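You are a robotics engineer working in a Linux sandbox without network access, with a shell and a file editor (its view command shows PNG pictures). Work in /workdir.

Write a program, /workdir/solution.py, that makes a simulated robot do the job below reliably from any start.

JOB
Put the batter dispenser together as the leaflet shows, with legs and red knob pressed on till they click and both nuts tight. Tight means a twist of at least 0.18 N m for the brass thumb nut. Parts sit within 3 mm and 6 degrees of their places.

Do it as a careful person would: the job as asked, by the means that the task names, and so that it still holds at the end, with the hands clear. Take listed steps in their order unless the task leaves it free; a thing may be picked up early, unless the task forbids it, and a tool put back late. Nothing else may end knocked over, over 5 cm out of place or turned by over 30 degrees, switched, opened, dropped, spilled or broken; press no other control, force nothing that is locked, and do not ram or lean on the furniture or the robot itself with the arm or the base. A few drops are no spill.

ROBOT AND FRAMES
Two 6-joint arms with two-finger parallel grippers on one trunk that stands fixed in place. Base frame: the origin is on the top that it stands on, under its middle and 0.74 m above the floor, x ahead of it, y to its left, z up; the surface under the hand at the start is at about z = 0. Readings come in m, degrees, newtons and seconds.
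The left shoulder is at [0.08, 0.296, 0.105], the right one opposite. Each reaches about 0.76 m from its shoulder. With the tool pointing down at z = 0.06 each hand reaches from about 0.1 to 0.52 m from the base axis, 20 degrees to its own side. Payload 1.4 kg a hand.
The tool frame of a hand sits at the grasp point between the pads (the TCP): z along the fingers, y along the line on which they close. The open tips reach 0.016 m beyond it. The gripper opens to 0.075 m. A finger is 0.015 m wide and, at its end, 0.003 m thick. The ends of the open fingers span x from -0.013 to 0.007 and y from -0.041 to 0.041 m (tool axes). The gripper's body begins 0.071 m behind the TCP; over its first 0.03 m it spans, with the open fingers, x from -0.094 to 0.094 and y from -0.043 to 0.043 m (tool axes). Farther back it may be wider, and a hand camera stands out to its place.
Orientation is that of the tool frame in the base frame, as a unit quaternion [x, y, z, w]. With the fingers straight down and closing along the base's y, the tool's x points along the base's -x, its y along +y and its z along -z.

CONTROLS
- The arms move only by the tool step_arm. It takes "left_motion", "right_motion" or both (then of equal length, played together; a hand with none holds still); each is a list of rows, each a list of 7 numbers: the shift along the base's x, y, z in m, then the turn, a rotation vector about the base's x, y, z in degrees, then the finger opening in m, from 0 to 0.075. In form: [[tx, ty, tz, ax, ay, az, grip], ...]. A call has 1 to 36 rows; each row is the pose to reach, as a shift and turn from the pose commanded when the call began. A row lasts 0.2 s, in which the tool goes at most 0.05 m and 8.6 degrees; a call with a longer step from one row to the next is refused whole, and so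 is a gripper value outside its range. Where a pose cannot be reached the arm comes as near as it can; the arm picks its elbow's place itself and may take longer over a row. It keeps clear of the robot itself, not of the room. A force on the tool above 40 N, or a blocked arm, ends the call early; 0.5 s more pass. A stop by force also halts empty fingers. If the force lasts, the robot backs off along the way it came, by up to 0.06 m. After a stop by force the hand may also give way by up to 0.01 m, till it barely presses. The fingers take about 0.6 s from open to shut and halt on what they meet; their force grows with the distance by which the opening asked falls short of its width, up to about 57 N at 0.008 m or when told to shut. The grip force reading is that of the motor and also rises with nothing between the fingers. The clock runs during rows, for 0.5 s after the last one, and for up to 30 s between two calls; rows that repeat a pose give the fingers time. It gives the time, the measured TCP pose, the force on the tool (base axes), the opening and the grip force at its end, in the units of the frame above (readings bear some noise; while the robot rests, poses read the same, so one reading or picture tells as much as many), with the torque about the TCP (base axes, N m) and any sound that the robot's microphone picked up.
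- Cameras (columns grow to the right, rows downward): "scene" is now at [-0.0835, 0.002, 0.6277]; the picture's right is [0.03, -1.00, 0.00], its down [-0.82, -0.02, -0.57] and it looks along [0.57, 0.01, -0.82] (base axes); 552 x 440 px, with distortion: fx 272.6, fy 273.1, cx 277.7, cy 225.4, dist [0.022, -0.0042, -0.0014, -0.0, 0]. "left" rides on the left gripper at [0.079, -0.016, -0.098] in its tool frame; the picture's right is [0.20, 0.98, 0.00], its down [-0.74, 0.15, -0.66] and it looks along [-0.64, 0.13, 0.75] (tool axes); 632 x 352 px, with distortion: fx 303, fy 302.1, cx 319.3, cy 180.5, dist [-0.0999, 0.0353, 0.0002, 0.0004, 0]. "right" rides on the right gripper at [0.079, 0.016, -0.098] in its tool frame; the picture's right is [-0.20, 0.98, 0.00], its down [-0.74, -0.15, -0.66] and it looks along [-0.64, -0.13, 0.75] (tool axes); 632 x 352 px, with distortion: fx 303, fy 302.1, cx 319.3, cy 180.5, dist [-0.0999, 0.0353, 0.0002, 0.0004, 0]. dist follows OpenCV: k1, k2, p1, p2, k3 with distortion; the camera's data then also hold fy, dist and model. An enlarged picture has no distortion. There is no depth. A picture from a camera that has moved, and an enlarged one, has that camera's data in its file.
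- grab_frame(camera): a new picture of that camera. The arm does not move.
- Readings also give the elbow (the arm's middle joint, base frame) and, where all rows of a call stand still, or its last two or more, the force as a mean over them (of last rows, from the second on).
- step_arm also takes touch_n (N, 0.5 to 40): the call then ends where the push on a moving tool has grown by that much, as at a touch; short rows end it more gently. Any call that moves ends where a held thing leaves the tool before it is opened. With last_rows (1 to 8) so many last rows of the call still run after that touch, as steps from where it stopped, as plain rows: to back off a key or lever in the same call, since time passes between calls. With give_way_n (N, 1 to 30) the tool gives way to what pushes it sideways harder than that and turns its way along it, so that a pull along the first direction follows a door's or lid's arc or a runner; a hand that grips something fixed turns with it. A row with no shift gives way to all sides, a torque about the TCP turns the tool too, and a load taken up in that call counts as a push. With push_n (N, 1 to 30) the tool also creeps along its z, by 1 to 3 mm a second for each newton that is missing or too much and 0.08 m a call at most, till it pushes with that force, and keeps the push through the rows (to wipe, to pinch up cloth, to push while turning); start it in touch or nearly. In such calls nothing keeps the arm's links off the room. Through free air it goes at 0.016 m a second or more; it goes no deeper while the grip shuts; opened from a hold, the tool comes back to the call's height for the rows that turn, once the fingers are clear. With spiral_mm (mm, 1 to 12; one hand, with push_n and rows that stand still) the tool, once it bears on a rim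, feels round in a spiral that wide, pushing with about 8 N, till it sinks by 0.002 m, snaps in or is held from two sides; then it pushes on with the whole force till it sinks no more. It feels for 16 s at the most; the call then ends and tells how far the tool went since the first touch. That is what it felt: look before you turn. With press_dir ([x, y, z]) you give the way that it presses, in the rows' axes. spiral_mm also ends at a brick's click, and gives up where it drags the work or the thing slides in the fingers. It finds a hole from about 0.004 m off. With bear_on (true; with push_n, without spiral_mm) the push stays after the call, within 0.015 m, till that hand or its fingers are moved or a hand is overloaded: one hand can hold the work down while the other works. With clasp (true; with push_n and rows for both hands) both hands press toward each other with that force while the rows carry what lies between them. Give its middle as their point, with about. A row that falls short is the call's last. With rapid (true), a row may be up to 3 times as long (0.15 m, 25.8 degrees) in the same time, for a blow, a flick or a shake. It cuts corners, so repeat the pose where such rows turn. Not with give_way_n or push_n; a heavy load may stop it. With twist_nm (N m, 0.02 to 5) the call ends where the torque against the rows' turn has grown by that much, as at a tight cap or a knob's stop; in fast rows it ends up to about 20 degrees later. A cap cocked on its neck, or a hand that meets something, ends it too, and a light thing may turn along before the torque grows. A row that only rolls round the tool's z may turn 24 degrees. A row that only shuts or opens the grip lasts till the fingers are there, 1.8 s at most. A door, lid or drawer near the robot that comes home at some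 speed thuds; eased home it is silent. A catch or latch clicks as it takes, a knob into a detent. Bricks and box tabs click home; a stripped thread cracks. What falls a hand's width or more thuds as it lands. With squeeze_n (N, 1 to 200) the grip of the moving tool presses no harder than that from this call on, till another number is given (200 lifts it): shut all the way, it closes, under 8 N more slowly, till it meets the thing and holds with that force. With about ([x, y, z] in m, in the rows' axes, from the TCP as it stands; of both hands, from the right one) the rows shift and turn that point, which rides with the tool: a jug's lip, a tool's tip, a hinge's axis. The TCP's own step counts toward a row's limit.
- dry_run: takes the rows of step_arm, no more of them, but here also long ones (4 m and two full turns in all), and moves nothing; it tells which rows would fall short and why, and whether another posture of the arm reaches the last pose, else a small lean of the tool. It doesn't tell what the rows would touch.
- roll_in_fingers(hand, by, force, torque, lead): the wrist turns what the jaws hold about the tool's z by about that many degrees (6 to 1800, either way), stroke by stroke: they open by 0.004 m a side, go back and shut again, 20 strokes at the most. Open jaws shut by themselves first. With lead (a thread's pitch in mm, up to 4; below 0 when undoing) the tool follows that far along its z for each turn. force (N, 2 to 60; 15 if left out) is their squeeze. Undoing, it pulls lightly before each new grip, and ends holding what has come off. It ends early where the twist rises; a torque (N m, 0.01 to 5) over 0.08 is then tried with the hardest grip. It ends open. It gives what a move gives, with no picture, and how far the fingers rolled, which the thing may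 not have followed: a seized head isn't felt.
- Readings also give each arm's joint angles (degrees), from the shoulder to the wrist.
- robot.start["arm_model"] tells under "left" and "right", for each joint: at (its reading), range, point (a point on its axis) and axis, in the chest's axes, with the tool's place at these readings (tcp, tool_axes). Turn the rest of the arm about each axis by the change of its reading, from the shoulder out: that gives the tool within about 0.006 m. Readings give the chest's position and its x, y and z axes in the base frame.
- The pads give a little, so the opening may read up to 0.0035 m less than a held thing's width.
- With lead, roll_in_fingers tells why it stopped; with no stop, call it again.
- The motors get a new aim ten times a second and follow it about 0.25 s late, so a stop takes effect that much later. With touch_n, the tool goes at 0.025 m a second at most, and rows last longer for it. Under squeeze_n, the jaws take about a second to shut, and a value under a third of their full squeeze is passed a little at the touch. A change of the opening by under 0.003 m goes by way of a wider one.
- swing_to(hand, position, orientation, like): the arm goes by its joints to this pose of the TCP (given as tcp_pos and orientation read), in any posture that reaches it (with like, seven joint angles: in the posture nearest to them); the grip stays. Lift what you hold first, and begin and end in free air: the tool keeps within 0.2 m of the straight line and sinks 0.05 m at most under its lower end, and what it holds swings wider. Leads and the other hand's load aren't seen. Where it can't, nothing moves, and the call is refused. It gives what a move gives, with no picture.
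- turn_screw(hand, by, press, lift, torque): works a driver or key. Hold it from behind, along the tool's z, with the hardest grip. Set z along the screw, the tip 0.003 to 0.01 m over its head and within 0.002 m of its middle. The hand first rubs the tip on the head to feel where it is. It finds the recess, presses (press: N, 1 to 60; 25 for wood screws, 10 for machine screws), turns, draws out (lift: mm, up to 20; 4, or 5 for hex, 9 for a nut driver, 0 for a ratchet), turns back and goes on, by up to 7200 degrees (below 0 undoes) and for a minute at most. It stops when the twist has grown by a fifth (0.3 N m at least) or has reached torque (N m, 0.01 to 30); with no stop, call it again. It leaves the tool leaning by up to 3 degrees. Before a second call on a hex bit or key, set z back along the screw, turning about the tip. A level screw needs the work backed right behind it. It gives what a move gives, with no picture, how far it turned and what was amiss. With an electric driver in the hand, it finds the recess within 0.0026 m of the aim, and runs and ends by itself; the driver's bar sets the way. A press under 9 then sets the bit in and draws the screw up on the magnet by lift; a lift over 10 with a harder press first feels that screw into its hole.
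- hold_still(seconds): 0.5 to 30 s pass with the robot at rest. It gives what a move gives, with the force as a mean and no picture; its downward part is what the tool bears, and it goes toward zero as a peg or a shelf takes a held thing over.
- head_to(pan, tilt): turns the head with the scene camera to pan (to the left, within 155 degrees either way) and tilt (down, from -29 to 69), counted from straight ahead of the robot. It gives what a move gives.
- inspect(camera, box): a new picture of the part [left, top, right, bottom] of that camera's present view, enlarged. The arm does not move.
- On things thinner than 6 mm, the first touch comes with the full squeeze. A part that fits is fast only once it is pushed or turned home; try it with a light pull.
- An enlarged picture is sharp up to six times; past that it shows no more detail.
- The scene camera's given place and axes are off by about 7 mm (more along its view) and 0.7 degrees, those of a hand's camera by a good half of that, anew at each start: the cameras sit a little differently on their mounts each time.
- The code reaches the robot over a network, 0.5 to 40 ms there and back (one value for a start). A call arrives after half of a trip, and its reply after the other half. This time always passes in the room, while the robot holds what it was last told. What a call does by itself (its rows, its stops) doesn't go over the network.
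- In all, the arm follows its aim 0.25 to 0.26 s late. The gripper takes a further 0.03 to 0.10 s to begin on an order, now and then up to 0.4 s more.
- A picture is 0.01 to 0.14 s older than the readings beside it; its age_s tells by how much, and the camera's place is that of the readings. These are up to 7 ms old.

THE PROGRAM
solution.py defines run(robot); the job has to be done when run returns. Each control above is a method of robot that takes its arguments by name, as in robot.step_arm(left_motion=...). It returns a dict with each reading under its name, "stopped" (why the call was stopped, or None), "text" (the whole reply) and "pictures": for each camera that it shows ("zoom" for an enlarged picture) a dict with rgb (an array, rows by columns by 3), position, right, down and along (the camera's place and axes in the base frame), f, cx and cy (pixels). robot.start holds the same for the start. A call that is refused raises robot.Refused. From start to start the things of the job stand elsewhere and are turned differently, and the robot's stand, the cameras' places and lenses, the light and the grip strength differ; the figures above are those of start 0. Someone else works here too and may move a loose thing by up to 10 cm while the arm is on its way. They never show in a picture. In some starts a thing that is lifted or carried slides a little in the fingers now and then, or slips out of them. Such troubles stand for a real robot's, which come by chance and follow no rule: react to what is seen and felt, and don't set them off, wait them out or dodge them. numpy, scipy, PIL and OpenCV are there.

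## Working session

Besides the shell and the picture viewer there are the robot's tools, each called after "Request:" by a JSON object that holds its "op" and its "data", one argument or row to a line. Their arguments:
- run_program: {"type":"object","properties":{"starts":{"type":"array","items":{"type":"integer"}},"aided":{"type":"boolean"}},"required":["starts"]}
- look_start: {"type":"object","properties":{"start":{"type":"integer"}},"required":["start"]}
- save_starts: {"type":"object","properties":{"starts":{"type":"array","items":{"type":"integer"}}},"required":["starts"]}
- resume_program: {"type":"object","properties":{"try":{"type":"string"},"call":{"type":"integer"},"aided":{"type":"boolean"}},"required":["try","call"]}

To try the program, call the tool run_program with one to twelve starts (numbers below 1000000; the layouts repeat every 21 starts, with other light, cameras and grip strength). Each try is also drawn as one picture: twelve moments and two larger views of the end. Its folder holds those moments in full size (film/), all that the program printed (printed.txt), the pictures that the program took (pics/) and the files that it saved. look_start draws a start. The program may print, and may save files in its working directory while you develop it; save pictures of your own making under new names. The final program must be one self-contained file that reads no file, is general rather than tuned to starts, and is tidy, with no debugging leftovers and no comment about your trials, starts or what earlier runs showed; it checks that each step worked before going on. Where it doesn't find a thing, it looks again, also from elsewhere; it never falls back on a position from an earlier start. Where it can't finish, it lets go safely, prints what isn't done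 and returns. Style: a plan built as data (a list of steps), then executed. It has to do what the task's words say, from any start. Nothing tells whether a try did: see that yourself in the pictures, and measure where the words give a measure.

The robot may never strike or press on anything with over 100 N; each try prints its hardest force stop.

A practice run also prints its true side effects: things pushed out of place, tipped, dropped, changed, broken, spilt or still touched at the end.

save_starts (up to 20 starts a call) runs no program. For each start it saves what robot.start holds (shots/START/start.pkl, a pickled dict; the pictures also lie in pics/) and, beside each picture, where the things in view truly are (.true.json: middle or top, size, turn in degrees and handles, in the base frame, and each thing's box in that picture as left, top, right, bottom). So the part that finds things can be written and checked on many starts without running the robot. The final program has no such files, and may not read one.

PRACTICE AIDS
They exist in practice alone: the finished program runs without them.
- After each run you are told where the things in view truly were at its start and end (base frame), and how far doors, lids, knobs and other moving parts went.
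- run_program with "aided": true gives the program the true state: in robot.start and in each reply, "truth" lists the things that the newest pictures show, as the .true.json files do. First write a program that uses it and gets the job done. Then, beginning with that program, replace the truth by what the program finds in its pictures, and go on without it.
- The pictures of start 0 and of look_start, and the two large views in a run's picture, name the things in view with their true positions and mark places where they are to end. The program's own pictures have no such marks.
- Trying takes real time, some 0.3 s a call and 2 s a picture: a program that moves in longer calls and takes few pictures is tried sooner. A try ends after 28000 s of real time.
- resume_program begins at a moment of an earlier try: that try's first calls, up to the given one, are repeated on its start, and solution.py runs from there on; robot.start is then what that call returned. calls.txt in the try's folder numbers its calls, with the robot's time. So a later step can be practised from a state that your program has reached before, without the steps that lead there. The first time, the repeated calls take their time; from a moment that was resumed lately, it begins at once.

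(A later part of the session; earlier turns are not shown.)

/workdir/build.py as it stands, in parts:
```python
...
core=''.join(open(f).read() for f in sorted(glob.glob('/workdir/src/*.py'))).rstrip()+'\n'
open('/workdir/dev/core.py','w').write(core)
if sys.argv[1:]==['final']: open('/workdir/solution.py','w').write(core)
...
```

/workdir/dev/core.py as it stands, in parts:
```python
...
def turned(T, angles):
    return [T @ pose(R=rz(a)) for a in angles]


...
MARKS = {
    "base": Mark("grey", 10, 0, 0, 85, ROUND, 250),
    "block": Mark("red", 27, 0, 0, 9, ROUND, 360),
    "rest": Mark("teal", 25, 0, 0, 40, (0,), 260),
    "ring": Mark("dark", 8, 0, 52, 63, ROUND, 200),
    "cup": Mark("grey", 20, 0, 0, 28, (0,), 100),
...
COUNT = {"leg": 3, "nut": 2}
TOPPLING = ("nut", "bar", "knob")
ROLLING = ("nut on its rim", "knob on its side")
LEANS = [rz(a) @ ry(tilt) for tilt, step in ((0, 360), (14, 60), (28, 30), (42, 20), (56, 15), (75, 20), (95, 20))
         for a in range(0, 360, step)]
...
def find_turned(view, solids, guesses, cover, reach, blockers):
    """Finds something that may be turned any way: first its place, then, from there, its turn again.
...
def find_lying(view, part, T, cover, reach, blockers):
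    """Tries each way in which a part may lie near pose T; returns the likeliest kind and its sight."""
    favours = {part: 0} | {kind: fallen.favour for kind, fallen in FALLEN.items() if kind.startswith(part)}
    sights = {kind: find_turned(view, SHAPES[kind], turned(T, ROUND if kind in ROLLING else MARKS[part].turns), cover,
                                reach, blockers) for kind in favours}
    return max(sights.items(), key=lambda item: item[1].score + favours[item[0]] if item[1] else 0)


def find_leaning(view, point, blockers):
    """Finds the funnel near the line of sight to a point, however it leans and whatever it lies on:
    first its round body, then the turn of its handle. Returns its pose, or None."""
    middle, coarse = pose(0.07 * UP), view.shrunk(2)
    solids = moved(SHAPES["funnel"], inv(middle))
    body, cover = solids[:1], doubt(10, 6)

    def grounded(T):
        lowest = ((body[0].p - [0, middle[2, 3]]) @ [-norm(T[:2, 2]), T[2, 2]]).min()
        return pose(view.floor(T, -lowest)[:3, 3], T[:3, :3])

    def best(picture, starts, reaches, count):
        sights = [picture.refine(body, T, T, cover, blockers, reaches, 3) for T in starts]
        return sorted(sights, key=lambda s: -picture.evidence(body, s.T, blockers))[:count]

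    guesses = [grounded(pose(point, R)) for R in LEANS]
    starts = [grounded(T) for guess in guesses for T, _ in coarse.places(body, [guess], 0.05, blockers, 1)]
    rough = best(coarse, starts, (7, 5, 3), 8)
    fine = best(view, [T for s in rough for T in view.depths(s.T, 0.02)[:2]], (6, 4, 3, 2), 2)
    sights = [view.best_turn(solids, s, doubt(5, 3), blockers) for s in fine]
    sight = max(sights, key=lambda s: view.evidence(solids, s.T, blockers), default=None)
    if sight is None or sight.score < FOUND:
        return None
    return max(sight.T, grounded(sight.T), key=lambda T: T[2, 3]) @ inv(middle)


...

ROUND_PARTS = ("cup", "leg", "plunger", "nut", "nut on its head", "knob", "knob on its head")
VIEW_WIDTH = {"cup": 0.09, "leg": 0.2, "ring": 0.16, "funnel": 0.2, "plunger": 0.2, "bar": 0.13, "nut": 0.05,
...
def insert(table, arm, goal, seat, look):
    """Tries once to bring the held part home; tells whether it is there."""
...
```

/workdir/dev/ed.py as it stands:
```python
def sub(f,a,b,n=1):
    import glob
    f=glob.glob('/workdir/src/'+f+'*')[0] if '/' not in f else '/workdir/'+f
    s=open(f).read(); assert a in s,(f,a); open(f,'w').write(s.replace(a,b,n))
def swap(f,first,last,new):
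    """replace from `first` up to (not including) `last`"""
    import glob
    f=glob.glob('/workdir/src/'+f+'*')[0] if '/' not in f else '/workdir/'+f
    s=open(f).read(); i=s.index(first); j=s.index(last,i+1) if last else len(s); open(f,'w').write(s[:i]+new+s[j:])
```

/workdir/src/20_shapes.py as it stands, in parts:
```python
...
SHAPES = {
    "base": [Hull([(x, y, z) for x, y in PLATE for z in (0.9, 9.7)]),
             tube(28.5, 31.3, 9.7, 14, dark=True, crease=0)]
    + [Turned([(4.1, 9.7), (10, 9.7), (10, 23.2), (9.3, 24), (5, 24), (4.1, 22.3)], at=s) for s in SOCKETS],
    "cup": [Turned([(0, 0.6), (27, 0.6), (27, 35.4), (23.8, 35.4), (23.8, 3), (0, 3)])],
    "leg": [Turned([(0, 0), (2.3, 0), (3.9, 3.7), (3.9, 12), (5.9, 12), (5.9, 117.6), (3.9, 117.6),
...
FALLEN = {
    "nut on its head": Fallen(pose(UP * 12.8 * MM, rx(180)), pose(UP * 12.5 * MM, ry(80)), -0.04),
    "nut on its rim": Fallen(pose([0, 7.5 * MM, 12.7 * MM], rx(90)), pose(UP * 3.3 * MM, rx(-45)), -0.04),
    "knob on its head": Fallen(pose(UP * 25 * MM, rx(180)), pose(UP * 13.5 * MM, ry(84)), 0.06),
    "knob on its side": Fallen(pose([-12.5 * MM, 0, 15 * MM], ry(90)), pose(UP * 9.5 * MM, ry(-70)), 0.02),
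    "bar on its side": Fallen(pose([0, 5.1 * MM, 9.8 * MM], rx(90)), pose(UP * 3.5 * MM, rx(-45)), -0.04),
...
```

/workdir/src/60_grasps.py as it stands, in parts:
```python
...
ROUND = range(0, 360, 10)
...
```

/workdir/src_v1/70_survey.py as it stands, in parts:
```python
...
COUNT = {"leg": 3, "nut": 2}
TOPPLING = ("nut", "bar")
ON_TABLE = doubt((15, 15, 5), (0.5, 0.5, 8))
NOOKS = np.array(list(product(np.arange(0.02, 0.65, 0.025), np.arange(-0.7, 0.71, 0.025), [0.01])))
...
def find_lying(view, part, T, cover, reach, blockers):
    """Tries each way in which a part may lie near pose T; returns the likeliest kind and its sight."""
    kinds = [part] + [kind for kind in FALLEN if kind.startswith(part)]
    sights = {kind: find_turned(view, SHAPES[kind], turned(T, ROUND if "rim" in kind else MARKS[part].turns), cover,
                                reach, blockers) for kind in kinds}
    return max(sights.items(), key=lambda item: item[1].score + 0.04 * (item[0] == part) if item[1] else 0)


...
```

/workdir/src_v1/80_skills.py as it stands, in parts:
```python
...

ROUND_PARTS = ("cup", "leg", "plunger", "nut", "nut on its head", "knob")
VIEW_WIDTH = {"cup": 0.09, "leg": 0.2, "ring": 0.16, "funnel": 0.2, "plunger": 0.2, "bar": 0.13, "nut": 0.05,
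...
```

Request:
{"op": "run_program", "data": {
  "starts": [0,1,2,3,4,5,6,7,8,9,15,19],
  "aided": true
}}

```text
start 0: the program ran to its end; ended at 157 s after 98 calls; force stops 0; side effects: none; picture: runs/048_start0/film.png
truly, at the start (base frame, m): dispenser base middle [0.255, -0.029, 0.012], turned -108.0 degrees; drip cup middle [0.282, 0.394, 0.018], turned 159.0 degrees; carrier ring middle [0.257, 0.241, 0.014], turned -72.0 degrees; batter funnel middle [0.52, -0.265, 0.07], turned -127.0 degrees; valve plunger middle [0.435, 0.16, 0.078], turned -81.0 degrees; guide bar middle [0.354, -0.339, 0.005], turned -79.0 degrees; dispenser leg middle [0.412, 0.302, 0.075], turned -81.0 degrees; dispenser leg middle [0.419, 0.255, 0.075], turned -81.0 degrees; dispenser leg middle [0.427, 0.207, 0.075], turned -81.0 degrees; brass thumb nut middle [0.086, -0.142, 0.007], turned 37.0 degrees; brass thumb nut middle [0.274, -0.259, 0.007], turned 61.0 degrees; red plunger knob middle [0.426, -0.09, 0.013], turned 143.0 degrees; drying block middle [0.423, 0.231, 0.011], turned -81.0 degrees; funnel rest middle [0.547, -0.229, 0.038], turned -117.0 degrees; dispenser leaflet middle [0.614, 0.341, 0.133], turned -93.0 degrees
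truly, at the end (base frame, m): dispenser base middle [0.255, -0.029, 0.012], turned -108.0 degrees; drip cup middle [0.282, 0.394, 0.018], turned 159.0 degrees; carrier ring middle [0.257, 0.241, 0.014], turned -72.0 degrees; batter funnel middle [0.52, -0.265, 0.07], turned -127.0 degrees; valve plunger middle [0.435, 0.16, 0.078], turned -81.0 degrees; guide bar middle [0.354, -0.339, 0.005], turned -79.0 degrees; dispenser leg middle [0.412, 0.302, 0.075], turned -81.0 degrees; dispenser leg middle [0.419, 0.255, 0.075], turned -81.0 degrees; dispenser leg middle [0.427, 0.207, 0.075], turned -81.0 degrees; brass thumb nut middle [0.086, -0.142, 0.007], turned 37.0 degrees; brass thumb nut middle [0.274, -0.259, 0.007], turned 61.0 degrees; red plunger knob middle [0.362, -0.034, 0.013], turned 83.0 degrees; drying block middle [0.423, 0.231, 0.011], turned -81.0 degrees; funnel rest middle [0.547, -0.229, 0.038], turned -117.0 degrees
DONE
drop 0; no way to take the knob on its sid; no way to take the knob on its sid; no way to take the knob on its sid; no way to take the knob on its sid; no way to take the knob on its sid; no way to take the knob on its sid; no way to take the knob on its sid; no way to take the knob on its sid;

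start 1: the program ran to its end; ended at 218 s after 122 calls; force stops 0; side effects: none; picture: runs/048_start1/film.png
truly, at the start (base frame, m): dispenser base middle [0.432, 0.051, 0.012], turned -91.0 degrees; drip cup middle [0.332, 0.498, 0.018], turned 8.0 degrees; carrier ring middle [0.262, 0.302, 0.014], turned -78.0 degrees; batter funnel middle [0.497, -0.238, 0.07], turned -118.0 degrees; valve plunger middle [0.43, 0.247, 0.078], turned -103.0 degrees; guide bar middle [0.189, 0.08, 0.005], turned 112.0 degrees; dispenser leg middle [0.463, 0.387, 0.075], turned -103.0 degrees; dispenser leg middle [0.452, 0.34, 0.075], turned -103.0 degrees; dispenser leg middle [0.441, 0.293, 0.075], turned -103.0 degrees; brass thumb nut middle [0.233, -0.055, 0.007], turned 86.0 degrees; brass thumb nut middle [0.278, -0.036, 0.007], turned 91.0 degrees; funnel rest middle [0.518, -0.199, 0.038], turned -108.0 degrees; drying block middle [0.447, 0.317, 0.011], turned -103.0 degrees; dispenser leaflet middle [0.616, 0.366, 0.133], turned -91.0 degrees
truly, at the end (base frame, m): dispenser base middle [0.432, 0.051, 0.012], turned -91.0 degrees; drip cup middle [0.332, 0.498, 0.018], turned 8.0 degrees; carrier ring middle [0.262, 0.302, 0.014], turned -78.0 degrees; batter funnel middle [0.497, -0.238, 0.07], turned -118.0 degrees; valve plunger middle [0.43, 0.247, 0.078], turned -103.0 degrees; guide bar middle [0.189, 0.08, 0.005], turned 112.0 degrees; dispenser leg middle [0.463, 0.387, 0.075], turned -103.0 degrees; dispenser leg middle [0.452, 0.34, 0.075], turned -103.0 degrees; dispenser leg middle [0.441, 0.293, 0.075], turned -103.0 degrees; brass thumb nut middle [0.233, -0.055, 0.007], turned 86.0 degrees; brass thumb nut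 middle [0.278, -0.036, 0.007], turned 91.0 degrees; red plunger knob middle [0.256, -0.43, 0.013], turned 79.0 degrees; funnel rest middle [0.518, -0.199, 0.038], turned -108.0 degrees
DONE
left hand out of reach, approached; left hand out of reach, approached; left hand out of reach, approached; left hand out of reach, approached; left hand out of reach, approached; left hand out of reach, approached; left hand out of reach, approached; left hand out of reach, approached; drop 180;

start 2: the program ran to its end; ended at 287 s after 169 calls; force stops 0; side effects: none; picture: runs/048_start2/film.png
truly, at the start (base frame, m): dispenser base middle [0.349, 0.239, 0.012], turned 86.0 degrees; drip cup middle [0.174, 0.226, 0.018], turned -167.0 degrees; carrier ring middle [0.148, 0.488, 0.014], turned 59.0 degrees; batter funnel middle [0.37, -0.055, 0.07], turned -100.0 degrees; valve plunger middle [0.352, 0.446, 0.078], turned -114.0 degrees; guide bar middle [0.146, 0.04, 0.005], turned 26.0 degrees; dispenser leg middle [0.411, 0.578, 0.075], turned -114.0 degrees; dispenser leg middle [0.391, 0.534, 0.075], turned -114.0 degrees; dispenser leg middle [0.371, 0.49, 0.075], turned -114.0 degrees; brass thumb nut middle [0.274, -0.21, 0.007], turned 55.0 degrees; brass thumb nut middle [0.219, -0.094, 0.007], turned 177.0 degrees; red plunger knob middle [0.287, 0.104, 0.013], turned 122.0 degrees; drying block middle [0.381, 0.512, 0.011], turned -114.0 degrees; funnel rest middle [0.377, -0.012, 0.038], turned -90.0 degrees; dispenser leaflet middle [0.57, 0.552, 0.133], turned -88.0 degrees
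truly, at the end (base frame, m): dispenser base middle [0.349, 0.239, 0.012], turned 86.0 degrees; drip cup middle [0.174, 0.226, 0.018], turned -167.0 degrees; carrier ring middle [0.148, 0.488, 0.014], turned 59.0 degrees; batter funnel middle [0.37, -0.055, 0.07], turned -100.0 degrees; valve plunger middle [0.352, 0.446, 0.078], turned -114.0 degrees; guide bar middle [0.146, 0.04, 0.005], turned 26.0 degrees; dispenser leg middle [0.411, 0.578, 0.075], turned -114.0 degrees; dispenser leg middle [0.391, 0.534, 0.075], turned -114.0 degrees; dispenser leg middle [0.371, 0.49, 0.075], turned -114.0 degrees; brass thumb nut middle [0.274, -0.21, 0.007], turned 55.0 degrees; brass thumb nut middle [0.219, -0.094, 0.007], turned 177.0 degrees; red plunger knob middle [0.385, -0.267, 0.015], turned 179.0 degrees; funnel rest middle [0.377, -0.012, 0.038], turned -90.0 degrees
DONE
drop 180; that is a knob; drop 0; drop 180; head -> 90; no way to take the knob on its sid; no way to take the knob on its sid; no way to take the knob on its sid; no way to take the knob on its sid;

start 3: the program ran to its end; ended at 368 s after 207 calls; force stops 0; side effects: doser knob on the floor; picture: runs/048_start3/film.png
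truly, at the start (base frame, m): dispenser base middle [0.417, -0.23, 0.012], turned -166.0 degrees; drip cup middle [0.35, 0.188, 0.018], turned 168.0 degrees; carrier ring middle [0.195, -0.032, 0.014], turned -104.0 degrees; batter funnel middle [0.434, -0.483, 0.07], turned -113.0 degrees; valve plunger middle [0.436, -0.029, 0.078], turned -95.0 degrees; guide bar middle [0.181, -0.27, 0.005], turned 44.0 degrees; dispenser leg middle [0.449, 0.115, 0.075], turned -95.0 degrees; dispenser leg middle [0.445, 0.067, 0.075], turned -95.0 degrees; dispenser leg middle [0.441, 0.019, 0.075], turned -95.0 degrees; brass thumb nut middle [0.155, -0.498, 0.007], turned -57.0 degrees; red plunger knob middle [0.282, -0.652, 0.013], turned -77.0 degrees; funnel rest middle [0.452, -0.442, 0.038], turned -103.0 degrees; drying block middle [0.443, 0.043, 0.011], turned -95.0 degrees; dispenser leaflet middle [0.631, 0.136, 0.133], turned -90.0 degrees
truly, at the end (base frame, m): dispenser base middle [0.506, -0.205, 0.012], turned -167.0 degrees; drip cup middle [0.35, 0.188, 0.018], turned 168.0 degrees; carrier ring middle [0.195, -0.032, 0.014], turned -104.0 degrees; batter funnel middle [0.434, -0.483, 0.07], turned -113.0 degrees; valve plunger middle [0.436, -0.029, 0.078], turned -95.0 degrees; guide bar middle [0.181, -0.27, 0.005], turned 44.0 degrees; dispenser leg middle [0.449, 0.115, 0.075], turned -95.0 degrees; dispenser leg middle [0.445, 0.067, 0.075], turned -95.0 degrees; dispenser leg middle [0.441, 0.019, 0.075], turned -95.0 degrees; brass thumb nut middle [0.155, -0.498, 0.007], turned -57.0 degrees
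0 the base is not where it was
DONE
drop 180; can't find the knob;

start 4: the program ran to its end; ended at 205 s after 125 calls; force stops 0; side effects: none; picture: runs/048_start4/film.png
truly, at the start (base frame, m): dispenser base middle [0.261, 0.156, 0.012], turned 83.0 degrees; drip cup middle [0.395, 0.565, 0.018], turned -6.0 degrees; carrier ring middle [0.259, 0.409, 0.014], turned 125.0 degrees; batter funnel middle [0.511, -0.198, 0.07], turned -95.0 degrees; valve plunger middle [0.449, 0.19, 0.078], turned -93.0 degrees; guide bar middle [0.486, 0.084, 0.005], turned -1.0 degrees; dispenser leg middle [0.457, 0.334, 0.075], turned -93.0 degrees; dispenser leg middle [0.454, 0.286, 0.075], turned -93.0 degrees; dispenser leg middle [0.452, 0.238, 0.075], turned -93.0 degrees; brass thumb nut middle [0.342, -0.361, 0.007], turned 160.0 degrees; brass thumb nut middle [0.363, -0.208, 0.007], turned -167.0 degrees; red plunger knob middle [0.287, -0.206, 0.013], turned -169.0 degrees; funnel rest middle [0.515, -0.154, 0.038], turned -85.0 degrees; drying block middle [0.453, 0.262, 0.011], turned -93.0 degrees; dispenser leaflet middle [0.626, 0.458, 0.133], turned -89.0 degrees
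truly, at the end (base frame, m): dispenser base middle [0.261, 0.156, 0.012], turned 83.0 degrees; drip cup middle [0.395, 0.565, 0.018], turned -6.0 degrees; carrier ring middle [0.259, 0.409, 0.014], turned 125.0 degrees; batter funnel middle [0.511, -0.198, 0.07], turned -95.0 degrees; valve plunger middle [0.449, 0.19, 0.078], turned -93.0 degrees; guide bar middle [0.486, 0.084, 0.005], turned -1.0 degrees; dispenser leg middle [0.457, 0.334, 0.075], turned -93.0 degrees; dispenser leg middle [0.454, 0.286, 0.075], turned -93.0 degrees; dispenser leg middle [0.452, 0.238, 0.075], turned -93.0 degrees; brass thumb nut middle [0.342, -0.361, 0.007], turned 160.0 degrees; brass thumb nut middle [0.363, -0.208, 0.007], turned -167.0 degrees; red plunger knob middle [0.409, -0.237, 0.013], turned -160.0 degrees; funnel rest middle [0.515, -0.154, 0.038], turned -85.0 degrees
DONE
drop 0; that is a knob; drop 0; no way to take the knob on its sid; no way to take the knob on its sid; no way to take the knob on its sid; no way to take the knob on its sid; no way to take the knob on its sid; no way to take the knob on its sid;

start 5: the program ran to its end; ended at 234 s after 132 calls; force stops 0; side effects: none; picture: runs/048_start5/film.png
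truly, at the start (base frame, m): dispenser base middle [0.176, 0.089, 0.012], turned 176.0 degrees; drip cup middle [0.301, 0.467, 0.018], turned -141.0 degrees; carrier ring middle [0.228, 0.306, 0.014], turned -48.0 degrees; batter funnel middle [0.545, -0.136, 0.07], turned -98.0 degrees; valve plunger middle [0.442, 0.287, 0.078], turned -96.0 degrees; guide bar middle [0.407, 0.125, 0.005], turned 68.0 degrees; dispenser leg middle [0.457, 0.43, 0.075], turned -96.0 degrees; dispenser leg middle [0.452, 0.382, 0.075], turned -96.0 degrees; dispenser leg middle [0.447, 0.335, 0.075], turned -96.0 degrees; brass thumb nut middle [0.43, -0.233, 0.007], turned -79.0 degrees; brass thumb nut middle [0.266, -0.085, 0.007], turned -109.0 degrees; red plunger knob middle [0.127, -0.147, 0.013], turned -137.0 degrees; funnel rest middle [0.552, -0.092, 0.038], turned -88.0 degrees; drying block middle [0.45, 0.359, 0.011], turned -96.0 degrees; dispenser leaflet middle [0.625, 0.415, 0.133], turned -90.0 degrees
truly, at the end (base frame, m): dispenser base middle [0.176, 0.089, 0.012], turned 176.0 degrees; drip cup middle [0.301, 0.467, 0.018], turned -141.0 degrees; carrier ring middle [0.228, 0.306, 0.014], turned -48.0 degrees; valve plunger middle [0.442, 0.287, 0.078], turned -96.0 degrees; guide bar middle [0.407, 0.125, 0.005], turned 68.0 degrees; dispenser leg middle [0.457, 0.43, 0.075], turned -96.0 degrees; dispenser leg middle [0.452, 0.382, 0.075], turned -96.0 degrees; dispenser leg middle [0.447, 0.335, 0.075], turned -96.0 degrees; brass thumb nut middle [0.43, -0.233, 0.007], turned -79.0 degrees; brass thumb nut middle [0.266, -0.085, 0.007], turned -109.0 degrees; red plunger knob middle [0.415, 0.244, 0.015], turned -39.0 degrees; drying block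 middle [0.45, 0.359, 0.011], turned -96.0 degrees; funnel rest middle [0.552, -0.092, 0.038], turned -88.0 degrees
DONE
the knob is not where it was; drop 0; drop 90; no way to take the knob on its sid; no way to take the knob on its sid; no way to take the knob on its sid; no way to take the knob on its sid; no way to take the knob on its sid; no way to take the knob on its sid;

start 6: the program ran to its end; ended at 208 s after 129 calls; force stops 0; side effects: none; picture: runs/048_start6/film.png
truly, at the start (base frame, m): dispenser base middle [0.4, 0.085, 0.012], turned -97.0 degrees; drip cup middle [0.334, 0.517, 0.018], turned -77.0 degrees; carrier ring middle [0.219, 0.34, 0.014], turned -84.0 degrees; batter funnel middle [0.476, -0.147, 0.07], turned -96.0 degrees; valve plunger middle [0.383, 0.233, 0.078], turned -112.0 degrees; guide bar middle [0.089, -0.152, 0.005], turned -51.0 degrees; dispenser leg middle [0.438, 0.366, 0.075], turned -112.0 degrees; dispenser leg middle [0.419, 0.322, 0.075], turned -112.0 degrees; dispenser leg middle [0.401, 0.277, 0.075], turned -112.0 degrees; brass thumb nut middle [0.178, 0.062, 0.007], turned -26.0 degrees; brass thumb nut middle [0.161, -0.04, 0.007], turned -160.0 degrees; red plunger knob middle [0.286, -0.254, 0.013], turned -52.0 degrees; drying block middle [0.41, 0.3, 0.011], turned -112.0 degrees; funnel rest middle [0.481, -0.102, 0.038], turned -86.0 degrees; dispenser leaflet middle [0.6, 0.457, 0.133], turned -87.0 degrees
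truly, at the end (base frame, m): dispenser base middle [0.4, 0.085, 0.012], turned -97.0 degrees; drip cup middle [0.334, 0.517, 0.018], turned -77.0 degrees; carrier ring middle [0.219, 0.34, 0.014], turned -84.0 degrees; batter funnel middle [0.476, -0.147, 0.07], turned -96.0 degrees; valve plunger middle [0.383, 0.233, 0.078], turned -112.0 degrees; guide bar middle [0.089, -0.152, 0.005], turned -51.0 degrees; dispenser leg middle [0.438, 0.366, 0.075], turned -112.0 degrees; dispenser leg middle [0.419, 0.322, 0.075], turned -112.0 degrees; dispenser leg middle [0.401, 0.277, 0.075], turned -112.0 degrees; brass thumb nut middle [0.178, 0.062, 0.007], turned -26.0 degrees; brass thumb nut middle [0.161, -0.04, 0.007], turned -160.0 degrees; red plunger knob middle [0.347, -0.357, 0.013], turned -51.0 degrees; funnel rest middle [0.481, -0.102, 0.038], turned -86.0 degrees
DONE
drop 0; drop 0; right hand out of reach, approache; no way to take the knob on its sid; no way to take the knob on its sid; no way to take the knob on its sid; no way to take the knob on its sid; no way to take the knob on its sid; no way to take the knob on its sid;

start 7: the program ran to its end; ended at 275 s after 152 calls; force stops 0; side effects: none; picture: runs/048_start7/film.png
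truly, at the start (base frame, m): dispenser base middle [0.523, 0.082, 0.012], turned -90.0 degrees; carrier ring middle [0.207, 0.369, 0.014], turned 93.0 degrees; batter funnel middle [0.398, -0.23, 0.07], turned -91.0 degrees; valve plunger middle [0.373, 0.21, 0.078], turned -92.0 degrees; guide bar middle [0.227, 0.21, 0.005], turned -169.0 degrees; dispenser leg middle [0.379, 0.354, 0.075], turned -92.0 degrees; dispenser leg middle [0.377, 0.306, 0.075], turned -92.0 degrees; dispenser leg middle [0.375, 0.258, 0.075], turned -92.0 degrees; brass thumb nut middle [0.309, -0.059, 0.007], turned -95.0 degrees; brass thumb nut middle [0.138, 0.105, 0.007], turned -144.0 degrees; red plunger knob middle [0.32, 0.122, 0.013], turned 137.0 degrees; drying block middle [0.376, 0.282, 0.011], turned -92.0 degrees; funnel rest middle [0.399, -0.185, 0.038], turned -81.0 degrees; dispenser leaflet middle [0.548, 0.45, 0.133], turned -85.0 degrees
truly, at the end (base frame, m): dispenser base middle [0.523, 0.082, 0.012], turned -90.0 degrees; drip cup middle [0.297, 0.515, 0.018], turned 17.0 degrees; carrier ring middle [0.207, 0.369, 0.014], turned 93.0 degrees; batter funnel middle [0.398, -0.23, 0.07], turned -91.0 degrees; valve plunger middle [0.373, 0.21, 0.078], turned -92.0 degrees; guide bar middle [0.227, 0.21, 0.005], turned -169.0 degrees; dispenser leg middle [0.379, 0.354, 0.075], turned -92.0 degrees; dispenser leg middle [0.377, 0.306, 0.075], turned -92.0 degrees; dispenser leg middle [0.375, 0.258, 0.075], turned -92.0 degrees; brass thumb nut middle [0.308, -0.064, 0.007], turned -97.0 degrees; brass thumb nut middle [0.138, 0.105, 0.007], turned -144.0 degrees; red plunger knob middle [0.25, -0.268, 0.013], turned -179.0 degrees; funnel rest middle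 [0.399, -0.185, 0.038], turned -81.0 degrees
DONE
drop 180; head -> 90; side -> 0; that is a knob; END up; true 0

start 8: the program ran to its end; ended at 251 s after 150 calls; force stops 0; side effects: none; picture: runs/048_start8/film.png
truly, at the start (base frame, m): dispenser base middle [0.331, 0.138, 0.012], turned -100.0 degrees; drip cup middle [0.377, 0.538, 0.018], turned 27.0 degrees; carrier ring middle [0.161, 0.465, 0.014], turned 64.0 degrees; batter funnel middle [0.43, -0.143, 0.07], turned -89.0 degrees; valve plunger middle [0.401, 0.295, 0.078], turned -88.0 degrees; guide bar middle [0.121, -0.086, 0.005], turned 60.0 degrees; dispenser leg middle [0.395, 0.439, 0.075], turned -88.0 degrees; dispenser leg middle [0.397, 0.391, 0.075], turned -88.0 degrees; dispenser leg middle [0.399, 0.343, 0.075], turned -88.0 degrees; brass thumb nut middle [0.322, -0.196, 0.007], turned 115.0 degrees; brass thumb nut middle [0.252, -0.077, 0.007], turned 50.0 degrees; red plunger knob middle [0.107, 0.143, 0.013], turned -6.0 degrees; funnel rest middle [0.429, -0.099, 0.038], turned -79.0 degrees; drying block middle [0.398, 0.367, 0.011], turned -88.0 degrees; dispenser leaflet middle [0.552, 0.44, 0.133], turned -92.0 degrees
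truly, at the end (base frame, m): dispenser base middle [0.331, 0.138, 0.012], turned -100.0 degrees; drip cup middle [0.377, 0.538, 0.018], turned 27.0 degrees; carrier ring middle [0.161, 0.465, 0.014], turned 64.0 degrees; batter funnel middle [0.43, -0.143, 0.07], turned -89.0 degrees; valve plunger middle [0.401, 0.295, 0.078], turned -88.0 degrees; guide bar middle [0.121, -0.086, 0.005], turned 60.0 degrees; dispenser leg middle [0.395, 0.439, 0.075], turned -88.0 degrees; dispenser leg middle [0.397, 0.391, 0.075], turned -88.0 degrees; dispenser leg middle [0.399, 0.343, 0.075], turned -88.0 degrees; brass thumb nut middle [0.322, -0.196, 0.007], turned 115.0 degrees; brass thumb nut middle [0.252, -0.077, 0.007], turned 50.0 degrees; red plunger knob middle [0.249, -0.256, 0.016], turned -124.0 degrees; funnel rest middle [0.429, -0.099, 0.038], turned -79.0 degrees
DONE
drop 180; head -> 90; side -> 68; no way to take the knob on its sid; no way to take the knob on its sid; no way to take the knob on its sid; no way to take the knob on its sid; no way to take the knob on its sid; no way to take the knob on its sid;

start 9: the program ran to its end; ended at 239 s after 147 calls; force stops 0; side effects: none; picture: runs/048_start9/film.png
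truly, at the start (base frame, m): dispenser base middle [0.196, -0.023, 0.012], turned 95.0 degrees; drip cup middle [0.233, 0.399, 0.018], turned 50.0 degrees; carrier ring middle [0.223, 0.232, 0.014], turned 68.0 degrees; batter funnel middle [0.549, -0.277, 0.07], turned -127.0 degrees; valve plunger middle [0.473, 0.153, 0.078], turned -82.0 degrees; guide bar middle [0.33, -0.254, 0.005], turned -74.0 degrees; dispenser leg middle [0.453, 0.296, 0.075], turned -82.0 degrees; dispenser leg middle [0.459, 0.248, 0.075], turned -82.0 degrees; dispenser leg middle [0.466, 0.2, 0.075], turned -82.0 degrees; brass thumb nut middle [0.346, -0.079, 0.007], turned -3.0 degrees; red plunger knob middle [0.326, 0.028, 0.013], turned 38.0 degrees; drying block middle [0.463, 0.224, 0.011], turned -82.0 degrees; funnel rest middle [0.576, -0.242, 0.038], turned -117.0 degrees; dispenser leaflet middle [0.623, 0.29, 0.133], turned -88.0 degrees
truly, at the end (base frame, m): dispenser base middle [0.146, -0.069, 0.012], turned 94.0 degrees; drip cup middle [0.233, 0.399, 0.018], turned 50.0 degrees; carrier ring middle [0.223, 0.232, 0.014], turned 68.0 degrees; batter funnel middle [0.549, -0.277, 0.07], turned -127.0 degrees; valve plunger middle [0.473, 0.153, 0.078], turned -82.0 degrees; guide bar middle [0.33, -0.254, 0.005], turned -74.0 degrees; dispenser leg middle [0.453, 0.296, 0.075], turned -82.0 degrees; dispenser leg middle [0.459, 0.248, 0.075], turned -82.0 degrees; dispenser leg middle [0.466, 0.2, 0.075], turned -82.0 degrees; brass thumb nut middle [0.23, -0.404, 0.007], turned 14.0 degrees; red plunger knob middle [0.344, 0.116, 0.015], turned 135.0 degrees; drying block middle [0.463, 0.224, 0.011], turned -82.0 degrees; dispenser leaflet middle [0.623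, 0.29, 0.133], turned -88.0 degrees; funnel rest middle [0.576, -0.242, 0.038], turned -117.0 degrees
0 the base is not where it was
DONE
drop 180; head -> 90; no way to take the knob on its sid; no way to take the knob on its sid; no way to take the knob on its sid; no way to take the knob on its sid; no way to take the knob on its sid; no way to take the knob on its sid; no way to take the knob on its sid;

start 15: the program ran to its end; ended at 336 s after 188 calls; force stops 0; side effects: none; picture: runs/048_start15/film.png
truly, at the start (base frame, m): dispenser base middle [0.376, -0.112, 0.012], turned 125.0 degrees; drip cup middle [0.214, 0.354, 0.018], turned 165.0 degrees; carrier ring middle [0.25, 0.156, 0.014], turned 102.0 degrees; batter funnel middle [0.497, -0.409, 0.07], turned -130.0 degrees; valve plunger middle [0.409, 0.141, 0.078], turned -116.0 degrees; guide bar middle [0.276, -0.361, 0.005], turned 172.0 degrees; dispenser leg middle [0.472, 0.271, 0.075], turned -116.0 degrees; dispenser leg middle [0.451, 0.228, 0.075], turned -116.0 degrees; dispenser leg middle [0.43, 0.185, 0.075], turned -116.0 degrees; brass thumb nut middle [0.197, -0.269, 0.007], turned 166.0 degrees; red plunger knob middle [0.551, -0.179, 0.013], turned -107.0 degrees; drying block middle [0.441, 0.206, 0.011], turned -116.0 degrees; funnel rest middle [0.525, -0.375, 0.038], turned -120.0 degrees; dispenser leaflet middle [0.629, 0.2, 0.133], turned -90.0 degrees
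truly, at the end (base frame, m): dispenser base middle [0.376, -0.112, 0.012], turned 125.0 degrees; drip cup middle [0.214, 0.354, 0.018], turned 165.0 degrees; carrier ring middle [0.25, 0.156, 0.014], turned 102.0 degrees; batter funnel middle [0.497, -0.409, 0.07], turned -130.0 degrees; valve plunger middle [0.409, 0.141, 0.078], turned -116.0 degrees; guide bar middle [0.276, -0.361, 0.005], turned 172.0 degrees; dispenser leg middle [0.472, 0.271, 0.075], turned -116.0 degrees; dispenser leg middle [0.451, 0.228, 0.075], turned -116.0 degrees; dispenser leg middle [0.43, 0.185, 0.075], turned -116.0 degrees; brass thumb nut middle [0.194, -0.427, 0.007], turned 155.0 degrees; brass thumb nut middle [0.197, -0.269, 0.007], turned 166.0 degrees; drying block middle [0.441, 0.206, 0.011], turned -116.0 degrees
DONE
drop 90; side -> 180; head -> 90; the knob on its side is not where ; side -> 0; that is a knob; END up; true 0

start 19: the program ran to its end; ended at 188 s after 118 calls; force stops 0; side effects: none; picture: runs/048_start19/film.png
truly, at the start (base frame, m): dispenser base middle [0.388, 0.137, 0.012], turned 177.0 degrees; drip cup middle [0.228, 0.366, 0.018], turned -147.0 degrees; carrier ring middle [0.143, 0.141, 0.014], turned 90.0 degrees; batter funnel middle [0.455, -0.188, 0.07], turned -74.0 degrees; valve plunger middle [0.424, 0.326, 0.078], turned -80.0 degrees; guide bar middle [0.546, 0.128, 0.005], turned 73.0 degrees; dispenser leg middle [0.4, 0.468, 0.075], turned -80.0 degrees; dispenser leg middle [0.408, 0.421, 0.075], turned -80.0 degrees; dispenser leg middle [0.416, 0.373, 0.075], turned -80.0 degrees; brass thumb nut middle [0.053, -0.116, 0.007], turned 167.0 degrees; brass thumb nut middle [0.189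, -0.129, 0.007], turned -117.0 degrees; red plunger knob middle [0.117, -0.149, 0.013], turned 161.0 degrees; funnel rest middle [0.442, -0.146, 0.038], turned -64.0 degrees; drying block middle [0.412, 0.397, 0.011], turned -80.0 degrees; dispenser leaflet middle [0.616, 0.446, 0.133], turned -92.0 degrees
truly, at the end (base frame, m): dispenser base middle [0.388, 0.137, 0.012], turned 177.0 degrees; drip cup middle [0.228, 0.366, 0.018], turned -147.0 degrees; carrier ring middle [0.143, 0.141, 0.014], turned 90.0 degrees; batter funnel middle [0.455, -0.188, 0.07], turned -74.0 degrees; valve plunger middle [0.424, 0.326, 0.078], turned -80.0 degrees; guide bar middle [0.546, 0.128, 0.005], turned 73.0 degrees; dispenser leg middle [0.4, 0.468, 0.075], turned -80.0 degrees; dispenser leg middle [0.416, 0.373, 0.075], turned -80.0 degrees; brass thumb nut middle [0.053, -0.116, 0.007], turned 167.0 degrees; brass thumb nut middle [0.189, -0.129, 0.007], turned -117.0 degrees; red plunger knob middle [0.246, -0.311, 0.013], turned -177.0 degrees; funnel rest middle [0.442, -0.146, 0.038], turned -64.0 degrees
DONE
drop 0; drop 0; no way to take the knob on its sid; no way to take the knob on its sid; no way to take the knob on its sid; no way to take the knob on its sid; no way to take the knob on its sid; no way to take the knob on its sid; no way to take the knob on its sid;
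```

```bash
cd /workdir && cp src_v1/20_shapes.py src_v1/60_grasps.py src/ && python3 - <<'E'
import sys; sys.path.insert(0,'/workdir/dev')
from ed import *
sub('70','TOPPLING = ("nut", "bar", "knob")\nROLLING = ("nut on its rim", "knob on its side")\n','TOPPLING = ("nut", "bar")\n')
swap('70','    favours = {part: 0}','\n\ndef find_leaning','''    kinds = [part] + [kind for kind in FALLEN if kind.startswith(part)]
    sights = {kind: find_turned(view, SHAPES[kind], turned(T, ROUND if "rim" in kind else MARKS[part].turns), cover,
                                reach, blockers) for kind in kinds}
    return max(sights.items(), key=lambda item: item[1].score + 0.04 * (item[0] == part) if item[1] else 0)
''')
sub('80','"nut on its head", "knob", "knob on its head")','"nut on its head", "knob")')
E
python3 build.py final; diff -rq src src_v1; grep -v "   see" runs/048_start1/log.txt | cut -c1-260 | head -70; cat src/40_robot.py
```

```text
Files src/50_table.py and src_v1/50_table.py differ
Files src/70_survey.py and src_v1/70_survey.py differ
Files src/80_skills.py and src_v1/80_skills.py differ
Files src/90_plan.py and src_v1/90_plan.py differ
[0 0s] STEP 0 find the base and calibrate the arms
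[59 96s] checkpoint s0 59
[61 96s] HOLD knob 0.15 left 49 [260, 50] (160 -354 0)
[62 106s]    reply step_arm None {'left hand out of reach, approached as far as the arm can': 'row 25 (row 25: the arm would meet the other arm; short by 0.013 m and 1.0 degrees)'}
[62 106s] SETBACK left hand out of reach, approached as far as the arm can
[65 107s] HOLD knob 0.11 left 49 [260, 50] (160 -354 0)
[66 112s]    reply step_arm None {'left hand out of reach, approached as far as the arm can': 'row 8 (row 8: the arm would meet the other arm; short by 0.012 m and 1.0 degrees)'}
[66 112s] SETBACK left hand out of reach, approached as far as the arm can
[69 113s] HOLD knob 0.11 left 49 [260, 50] (160 -354 0)
[70 119s]    reply step_arm None {'left hand out of reach, approached as far as the arm can': 'row 10 (row 10: the arm would meet the other arm; short by 0.011 m and 1.0 degrees)'}
[70 119s] SETBACK left hand out of reach, approached as far as the arm can
[72 120s] MISS block
[72 120s] SETBACK the block is not where it was
[75 120s] HOLD knob 0.11 left 49 [260, 50] (160 -354 0)
[76 130s]    reply step_arm None {'left hand out of reach, approached as far as the arm can': 'row 13 (row 13: the arm would meet the other arm; short by 0.004 m and 0.0 degrees)'}
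[76 130s] SETBACK left hand out of reach, approached as far as the arm can
[80 130s] HOLD knob 0.11 left 49 [260, 50] (160 -354 0)
[81 142s]    reply step_arm None {'left hand out of reach, approached as far as the arm can': 'row 14 (row 14: the arm would meet the other arm; short by 0.013 m and 1.0 degrees)'}
[81 142s] SETBACK left hand out of reach, approached as far as the arm can
[84 143s] HOLD knob 0.11 left 49 [260, 50] (160 -354 0)
[85 150s]    reply step_arm None {'left hand out of reach, approached as far as the arm can': 'row 13 (row 13: the arm would meet the other arm; short by 0.004 m and 0.0 degrees)'}
[85 150s] SETBACK left hand out of reach, approached as far as the arm can
[87 151s] MISS block
[87 151s] SETBACK the block is not where it was
[90 151s] HOLD knob 0.11 left 49 [260, 50] (160 -354 0)
[91 162s]    reply step_arm None {'left hand out of reach, approached as far as the arm can': 'row 12 (row 12: the arm would meet the other arm; short by 0.008 m and 1.0 degrees)'}
[91 162s] SETBACK left hand out of reach, approached as far as the arm can
[96 162s] HOLD knob 0.11 left 49 [260, 50] (160 -354 0)
[101 182s]    reply step_arm None {'left hand out of reach, approached as far as the arm can': 'row 2 (row 2: the arm would meet the other arm; short by 0.005 m and 0.0 degrees)'}
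[101 182s] SETBACK left hand out of reach, approached as far as the arm can
[104 183s] HOLD knob 0.88 right -24 [300, 300] (159 -358 0)
[118 210s] picked  F(1.0 -0.7 -1.4) M(-0.03 -0.01 -0.02) a-r(2.0 -1.5 2.3) w28.6 off (-1.2 0.0 0.4 0.0 -0.2 0.0)
[119 213s] DROPPED knob (249 -414 101) 36
[122 218s] TRUTH knob ([0.256, -0.43, 0.013], 180, 79.0)
# ---------------------------------------------------------------- the robot

OPEN = 0.075
ROW_SHIFT, ROW_TURN, ROWS_PER_CALL = 0.04, 8.0, 36
JOINT_WEIGHT = np.array([1, 1, 0.8, 0.5, 0.4, 0.25])
JOINT_STIFFNESS = np.radians([80, 80, 80, 10, 10, 10])  # N m per degree


class Camera:
    """Takes enlarged pictures round a point."""

    def __init__(self, rig, name):
        self.rig, self.name = rig, name
        self.lens = rig.state["pictures"][name]
        self.size = np.array(self.lens["rgb"].shape[1::-1])

    def spot(self, point):
        """Pixel of a point in the full picture, and its depth."""
        c = apply(inv(self.pose()), point)
        depth = max(c[2], 0.01)
        ray = c[:2] / depth
        squared = min(ray @ ray, 1.5)
        k1, k2 = self.lens.get("dist", (0, 0))[:2]
        centre = np.array([self.lens["cx"], self.lens["cy"]])
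        return centre + ray * (1 + k1 * squared + k2 * squared ** 2) * self.lens["f"], depth

    def look(self, point, width):
        """A view that is at least `width` wide and high at the point."""
        uv, depth = self.spot(point)
        half = self.size / 2 * np.clip(width * self.lens["f"] / depth / self.size.min(), 1 / 6, 1)
        uv = np.clip(uv, half, self.size - half)
        frame = [int(round(v)) for v in np.r_[uv - half, uv + half]]
        picture = self.rig.call("inspect", camera=self.name, box=frame)["pictures"]["zoom"]
        self.note(camera_pose(picture))
        return View(picture, self.pose())

    def whole(self):
        return Camera.look(self, apply(self.pose(), UP), 9)


class Head(Camera):
    """The scene camera; `error` leads from its given pose to its true one."""

    def __init__(self, rig):
        super().__init__(rig, "scene")
        self.given, self.error, self.pan = camera_pose(self.lens), pose(), None

    def pose(self):
        return self.given @ self.error

    def note(self, given):
        self.given = given

    def turn(self, pan):
        """Turns the head and returns its whole view."""
        if pan != self.pan:
            self.rig.call("head_to", pan=float(pan), tilt=56.0)
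            self.pan = pan
        return self.whole()

    def look(self, point, width):
        uv, depth = self.spot(point)
        if min(*uv, *(self.size - uv)) < min(0.4 * width * self.lens["f"] / depth, 60):
            self.turn(35 * np.sign(point[1]) * (abs(point[1]) > 0.25))
        return super().look(point, width)


class Arm(Camera):
    """An arm with its hand camera. Its true pose is that of the read joint angles plus constant
    offsets, shifted as a whole; `error` holds these nine numbers, `local` what they miss just here."""

    def __init__(self, rig, name, side):
        super().__init__(rig, name)
        self.side, self.error, self.local = side, np.zeros(9), pose()
        self.read = self.aim = self.reading()
        self.given_mount = self.mount = inv(self.read) @ camera_pose(self.lens)
        self.opening, self.held, self.grip = OPEN, None, None
        self.records, self.barred, self.trail, self.balked = [], [], [], False

    def value(self, name):
        return self.rig.state[f"{self.name}_{name}"]

    def reading(self):
        return pose(self.value("tcp_pos"), Rotation.from_quat(self.value("orientation")).as_matrix())

    def note(self, given):
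        self.read = given @ inv(self.given_mount)

    def q(self):
        return joints(self.side, self.read)

    def frames(self, q, error=None):
        error = self.error if error is None else error
        shift = self.local @ pose(error[6:])
        return [shift @ T for T in chain(self.side, q + error[:6])]

    def tool(self):
        return self.frames(self.q())[3]

    def aimed(self):
        return self.frames(joints(self.side, self.aim))[3]

    def pose(self):
        return self.tool() @ self.mount

    def solve(self, T):
        """Joint readings that bring the tool truly to pose T."""
        return joints(self.side, inv(self.local @ pose(self.error[6:])) @ T) - self.error[:6]

    def hand(self, opening):
        """Balls that fill the hand, in the tool's frame."""
        finger = FINGER_BALLS + [0, opening / 2, 0, 0]
        return np.vstack([finger, finger * [1, -1, 1, 1], HAND_BALLS, CAMERA_BALLS * [1, self.side, 1, 1]])

    def balls(self, q, opening):
        """Balls that fill the arm's links, and balls that fill the hand."""
        *links, tool = self.frames(q)
        return np.vstack([*map(placed, links, LINK_BALLS)]), placed(tool, self.hand(opening))

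    def blockers(self, camera):
        """What of this arm may hide things from a camera."""
        links, hand = self.balls(self.q(), self.opening)
        body = hand[2 * len(FINGER_BALLS):]
        rough = [Balls(links[:len(LINK_BALLS[0])])] if camera is self else [Balls(links), Balls(body)]
        return rough + moved(fingers(self.value("gripper_width")) + [PALM], self.tool())

    def learn(self, sight, T):
        """Refits the error to all sights so far; this one is of something known to stand at T."""
        self.records.append((self.q(), inv(self.pose()) @ sight.T, T, sight.info))
        spread = np.r_[2, 2, 2, 4, 4, 4, 0.015, 0.015, 0.015]

        def misfit(error):
            return np.array([untwist(inv(T) @ self.frames(q, error)[3] @ self.mount @ seen)
                             for q, seen, T, _ in self.records])

        weights = np.array([blurred(info, doubt(0.5, 0.15)) for *_, info in self.records])
        for _ in range(3):
            off = misfit(self.error)
            J = np.dstack([(misfit(self.error + d) - off) * 1e3 for d in np.diag(spread * 1e-3)])
            w = weights / (1 + np.einsum("ni,nij,nj->n", off, weights, off) / 30)[:, None, None] ** 0.5
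            normal = np.einsum("nia,nij,njb->ab", J, w, J) + np.eye(9)
            pull = np.einsum("nia,nij,nj->a", J, w, off) + self.error / spread
            self.error = self.error - np.linalg.solve(normal, pull) * spread

    def send(self, poses, openings=None, **options):
        """Plays poses, given as the arm reads them, as rows; tells whether a twist has ended them."""
        openings = [self.opening] * len(poses) if openings is None else openings
        for first in range(0, len(poses), ROWS_PER_CALL):
            part = list(zip(poses, openings))[first:first + ROWS_PER_CALL]
            rows = [[*map(float, between(self.aim, T)), float(opening)] for T, opening in part]
            reply = self.rig.call("step_arm", **{self.name + "_motion": rows}, **options)
            self.read, (self.aim, self.opening) = self.reading(), part[-1]
            short = next((key for key in reply if key.startswith(self.name + " hand")), None)
            why, self.balked = reply["stopped"] or short, bool(short)
            self.trail.append(self.read)
            if why:
                self.aim = self.read
                if "torque grew" in why:
                    return True
                self.barred.append(joints(self.side, poses[-1]))
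                raise Setback(why)
        return False

    def retreat(self):
        """Goes back a little the way it came: close to its own body, the robot may refuse any other."""
        far = [T for T in self.trail if norm(between(T, self.read)[:3]) > 0.03]
        self.send(line(self.aim, far[-1])[:2])

    def trust(self, q):
        """1 for joint readings far from those on the way to which the arm was once stopped, 0 at those."""
        return np.nanmin([1] + [norm((q - bad) * JOINT_WEIGHT) / 25 for bad in self.barred])

    def follow(self, qs, speed=1.0, **options):
        """Goes through joint readings that lie close together, easing in and out."""
        qs = np.array([joints(self.side, self.aim), *qs])
        if np.isnan(qs).any():
            raise Setback(f"the {self.name} arm can't reach there")
        poses = [chain(self.side, q)[3] for q in qs]
        steps = np.array([between(A, B) for A, B in zip(poses, poses[1:])])
        lengths = np.max([norm(steps[:, :3], axis=1) / ROW_SHIFT, norm(steps[:, 3:], axis=1) / ROW_TURN,
                          abs(np.diff(qs, axis=0)).max(1) / 12], axis=0)
        way = np.r_[0, np.cumsum(lengths + 1e-9)]
        count = int(way[-1] / speed) + 3
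        pace = np.minimum(np.minimum(np.arange(1, count + 1), np.arange(count, 0, -1)) / 2.5, 1)
        marks = np.cumsum(pace) / pace.sum() * way[-1]
        rows = np.array([np.interp(marks, way, column) for column in qs.T]).T
        return self.send([chain(self.side, q)[3] for q in rows], **options)

    def glide(self, T, speed=0.4, **options):
        """Moves the tool along a straight line to its true pose T."""
        return self.follow([self.solve(P) for P in line(self.aimed(), T, 0.01, 3)], speed, **options)

    def shift(self, T, speed=0.25, **options):
        """Like glide, but keeps the offset by which the soft arm now stands beside its aim."""
        return self.glide(shifted(self.aimed(), between(self.tool(), T)), speed, **options)

    def bear(self, T, force):
        """Aims so that the soft arm, kept at T by what it holds, presses that straight down with a force.
        An aim that is simply lower would press sideways as well."""
        q = self.solve(T)
        levers = [((self.frames(q + d)[3] - T) @ self.grip)[2, 3] / np.radians(0.01) for d in 0.01 * np.eye(6)]
        self.follow(np.linspace(joints(self.side, self.aim), q - force * np.array(levers) / JOINT_STIFFNESS, 5), 0.2)

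    def settle(self, T, within=1.2 * MM):
        """Corrects the aim until the tool has come to rest at T, but doesn't force it there."""
        start = self.aim
        for _ in range(5):
            off = between(self.tool(), T)
            if norm(off[:3]) < within and norm(off[3:]) < 0.5:
                break
            if norm(between(start, shifted(self.aim, off))[:3]) > 0.012 or norm(off[3:]) > 6:
                self.barred.append(self.q())
                raise Setback(f"something is in the {self.name} hand's way")
            self.send([shifted(self.aim, 0.9 * off)] * 3)

    def jaws(self, opening, **options):
        self.send([self.aim] * 2, [opening] * 2, **options)


class Rig:
    """The robot and its latest readings."""

    def __init__(self, robot):
        self.robot, self.state, self.heard = robot, dict(robot.start), ""
        self.head = Head(self)
        self.arms = [Arm(self, "left", 1), Arm(self, "right", -1)]

    def call(self, control, **arguments):
        try:
            reply = getattr(self.robot, control)(**arguments)
        except self.robot.Refused as refusal:
            raise Setback(str(refusal))
        self.state.update(reply)
        self.heard += str(reply.get("heard", ""))
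        return reply

    def clicked(self):
        return "snap" in self.heard or "click" in self.heard

    def other(self, arm):
        return self.arms[arm is self.arms[0]]
```

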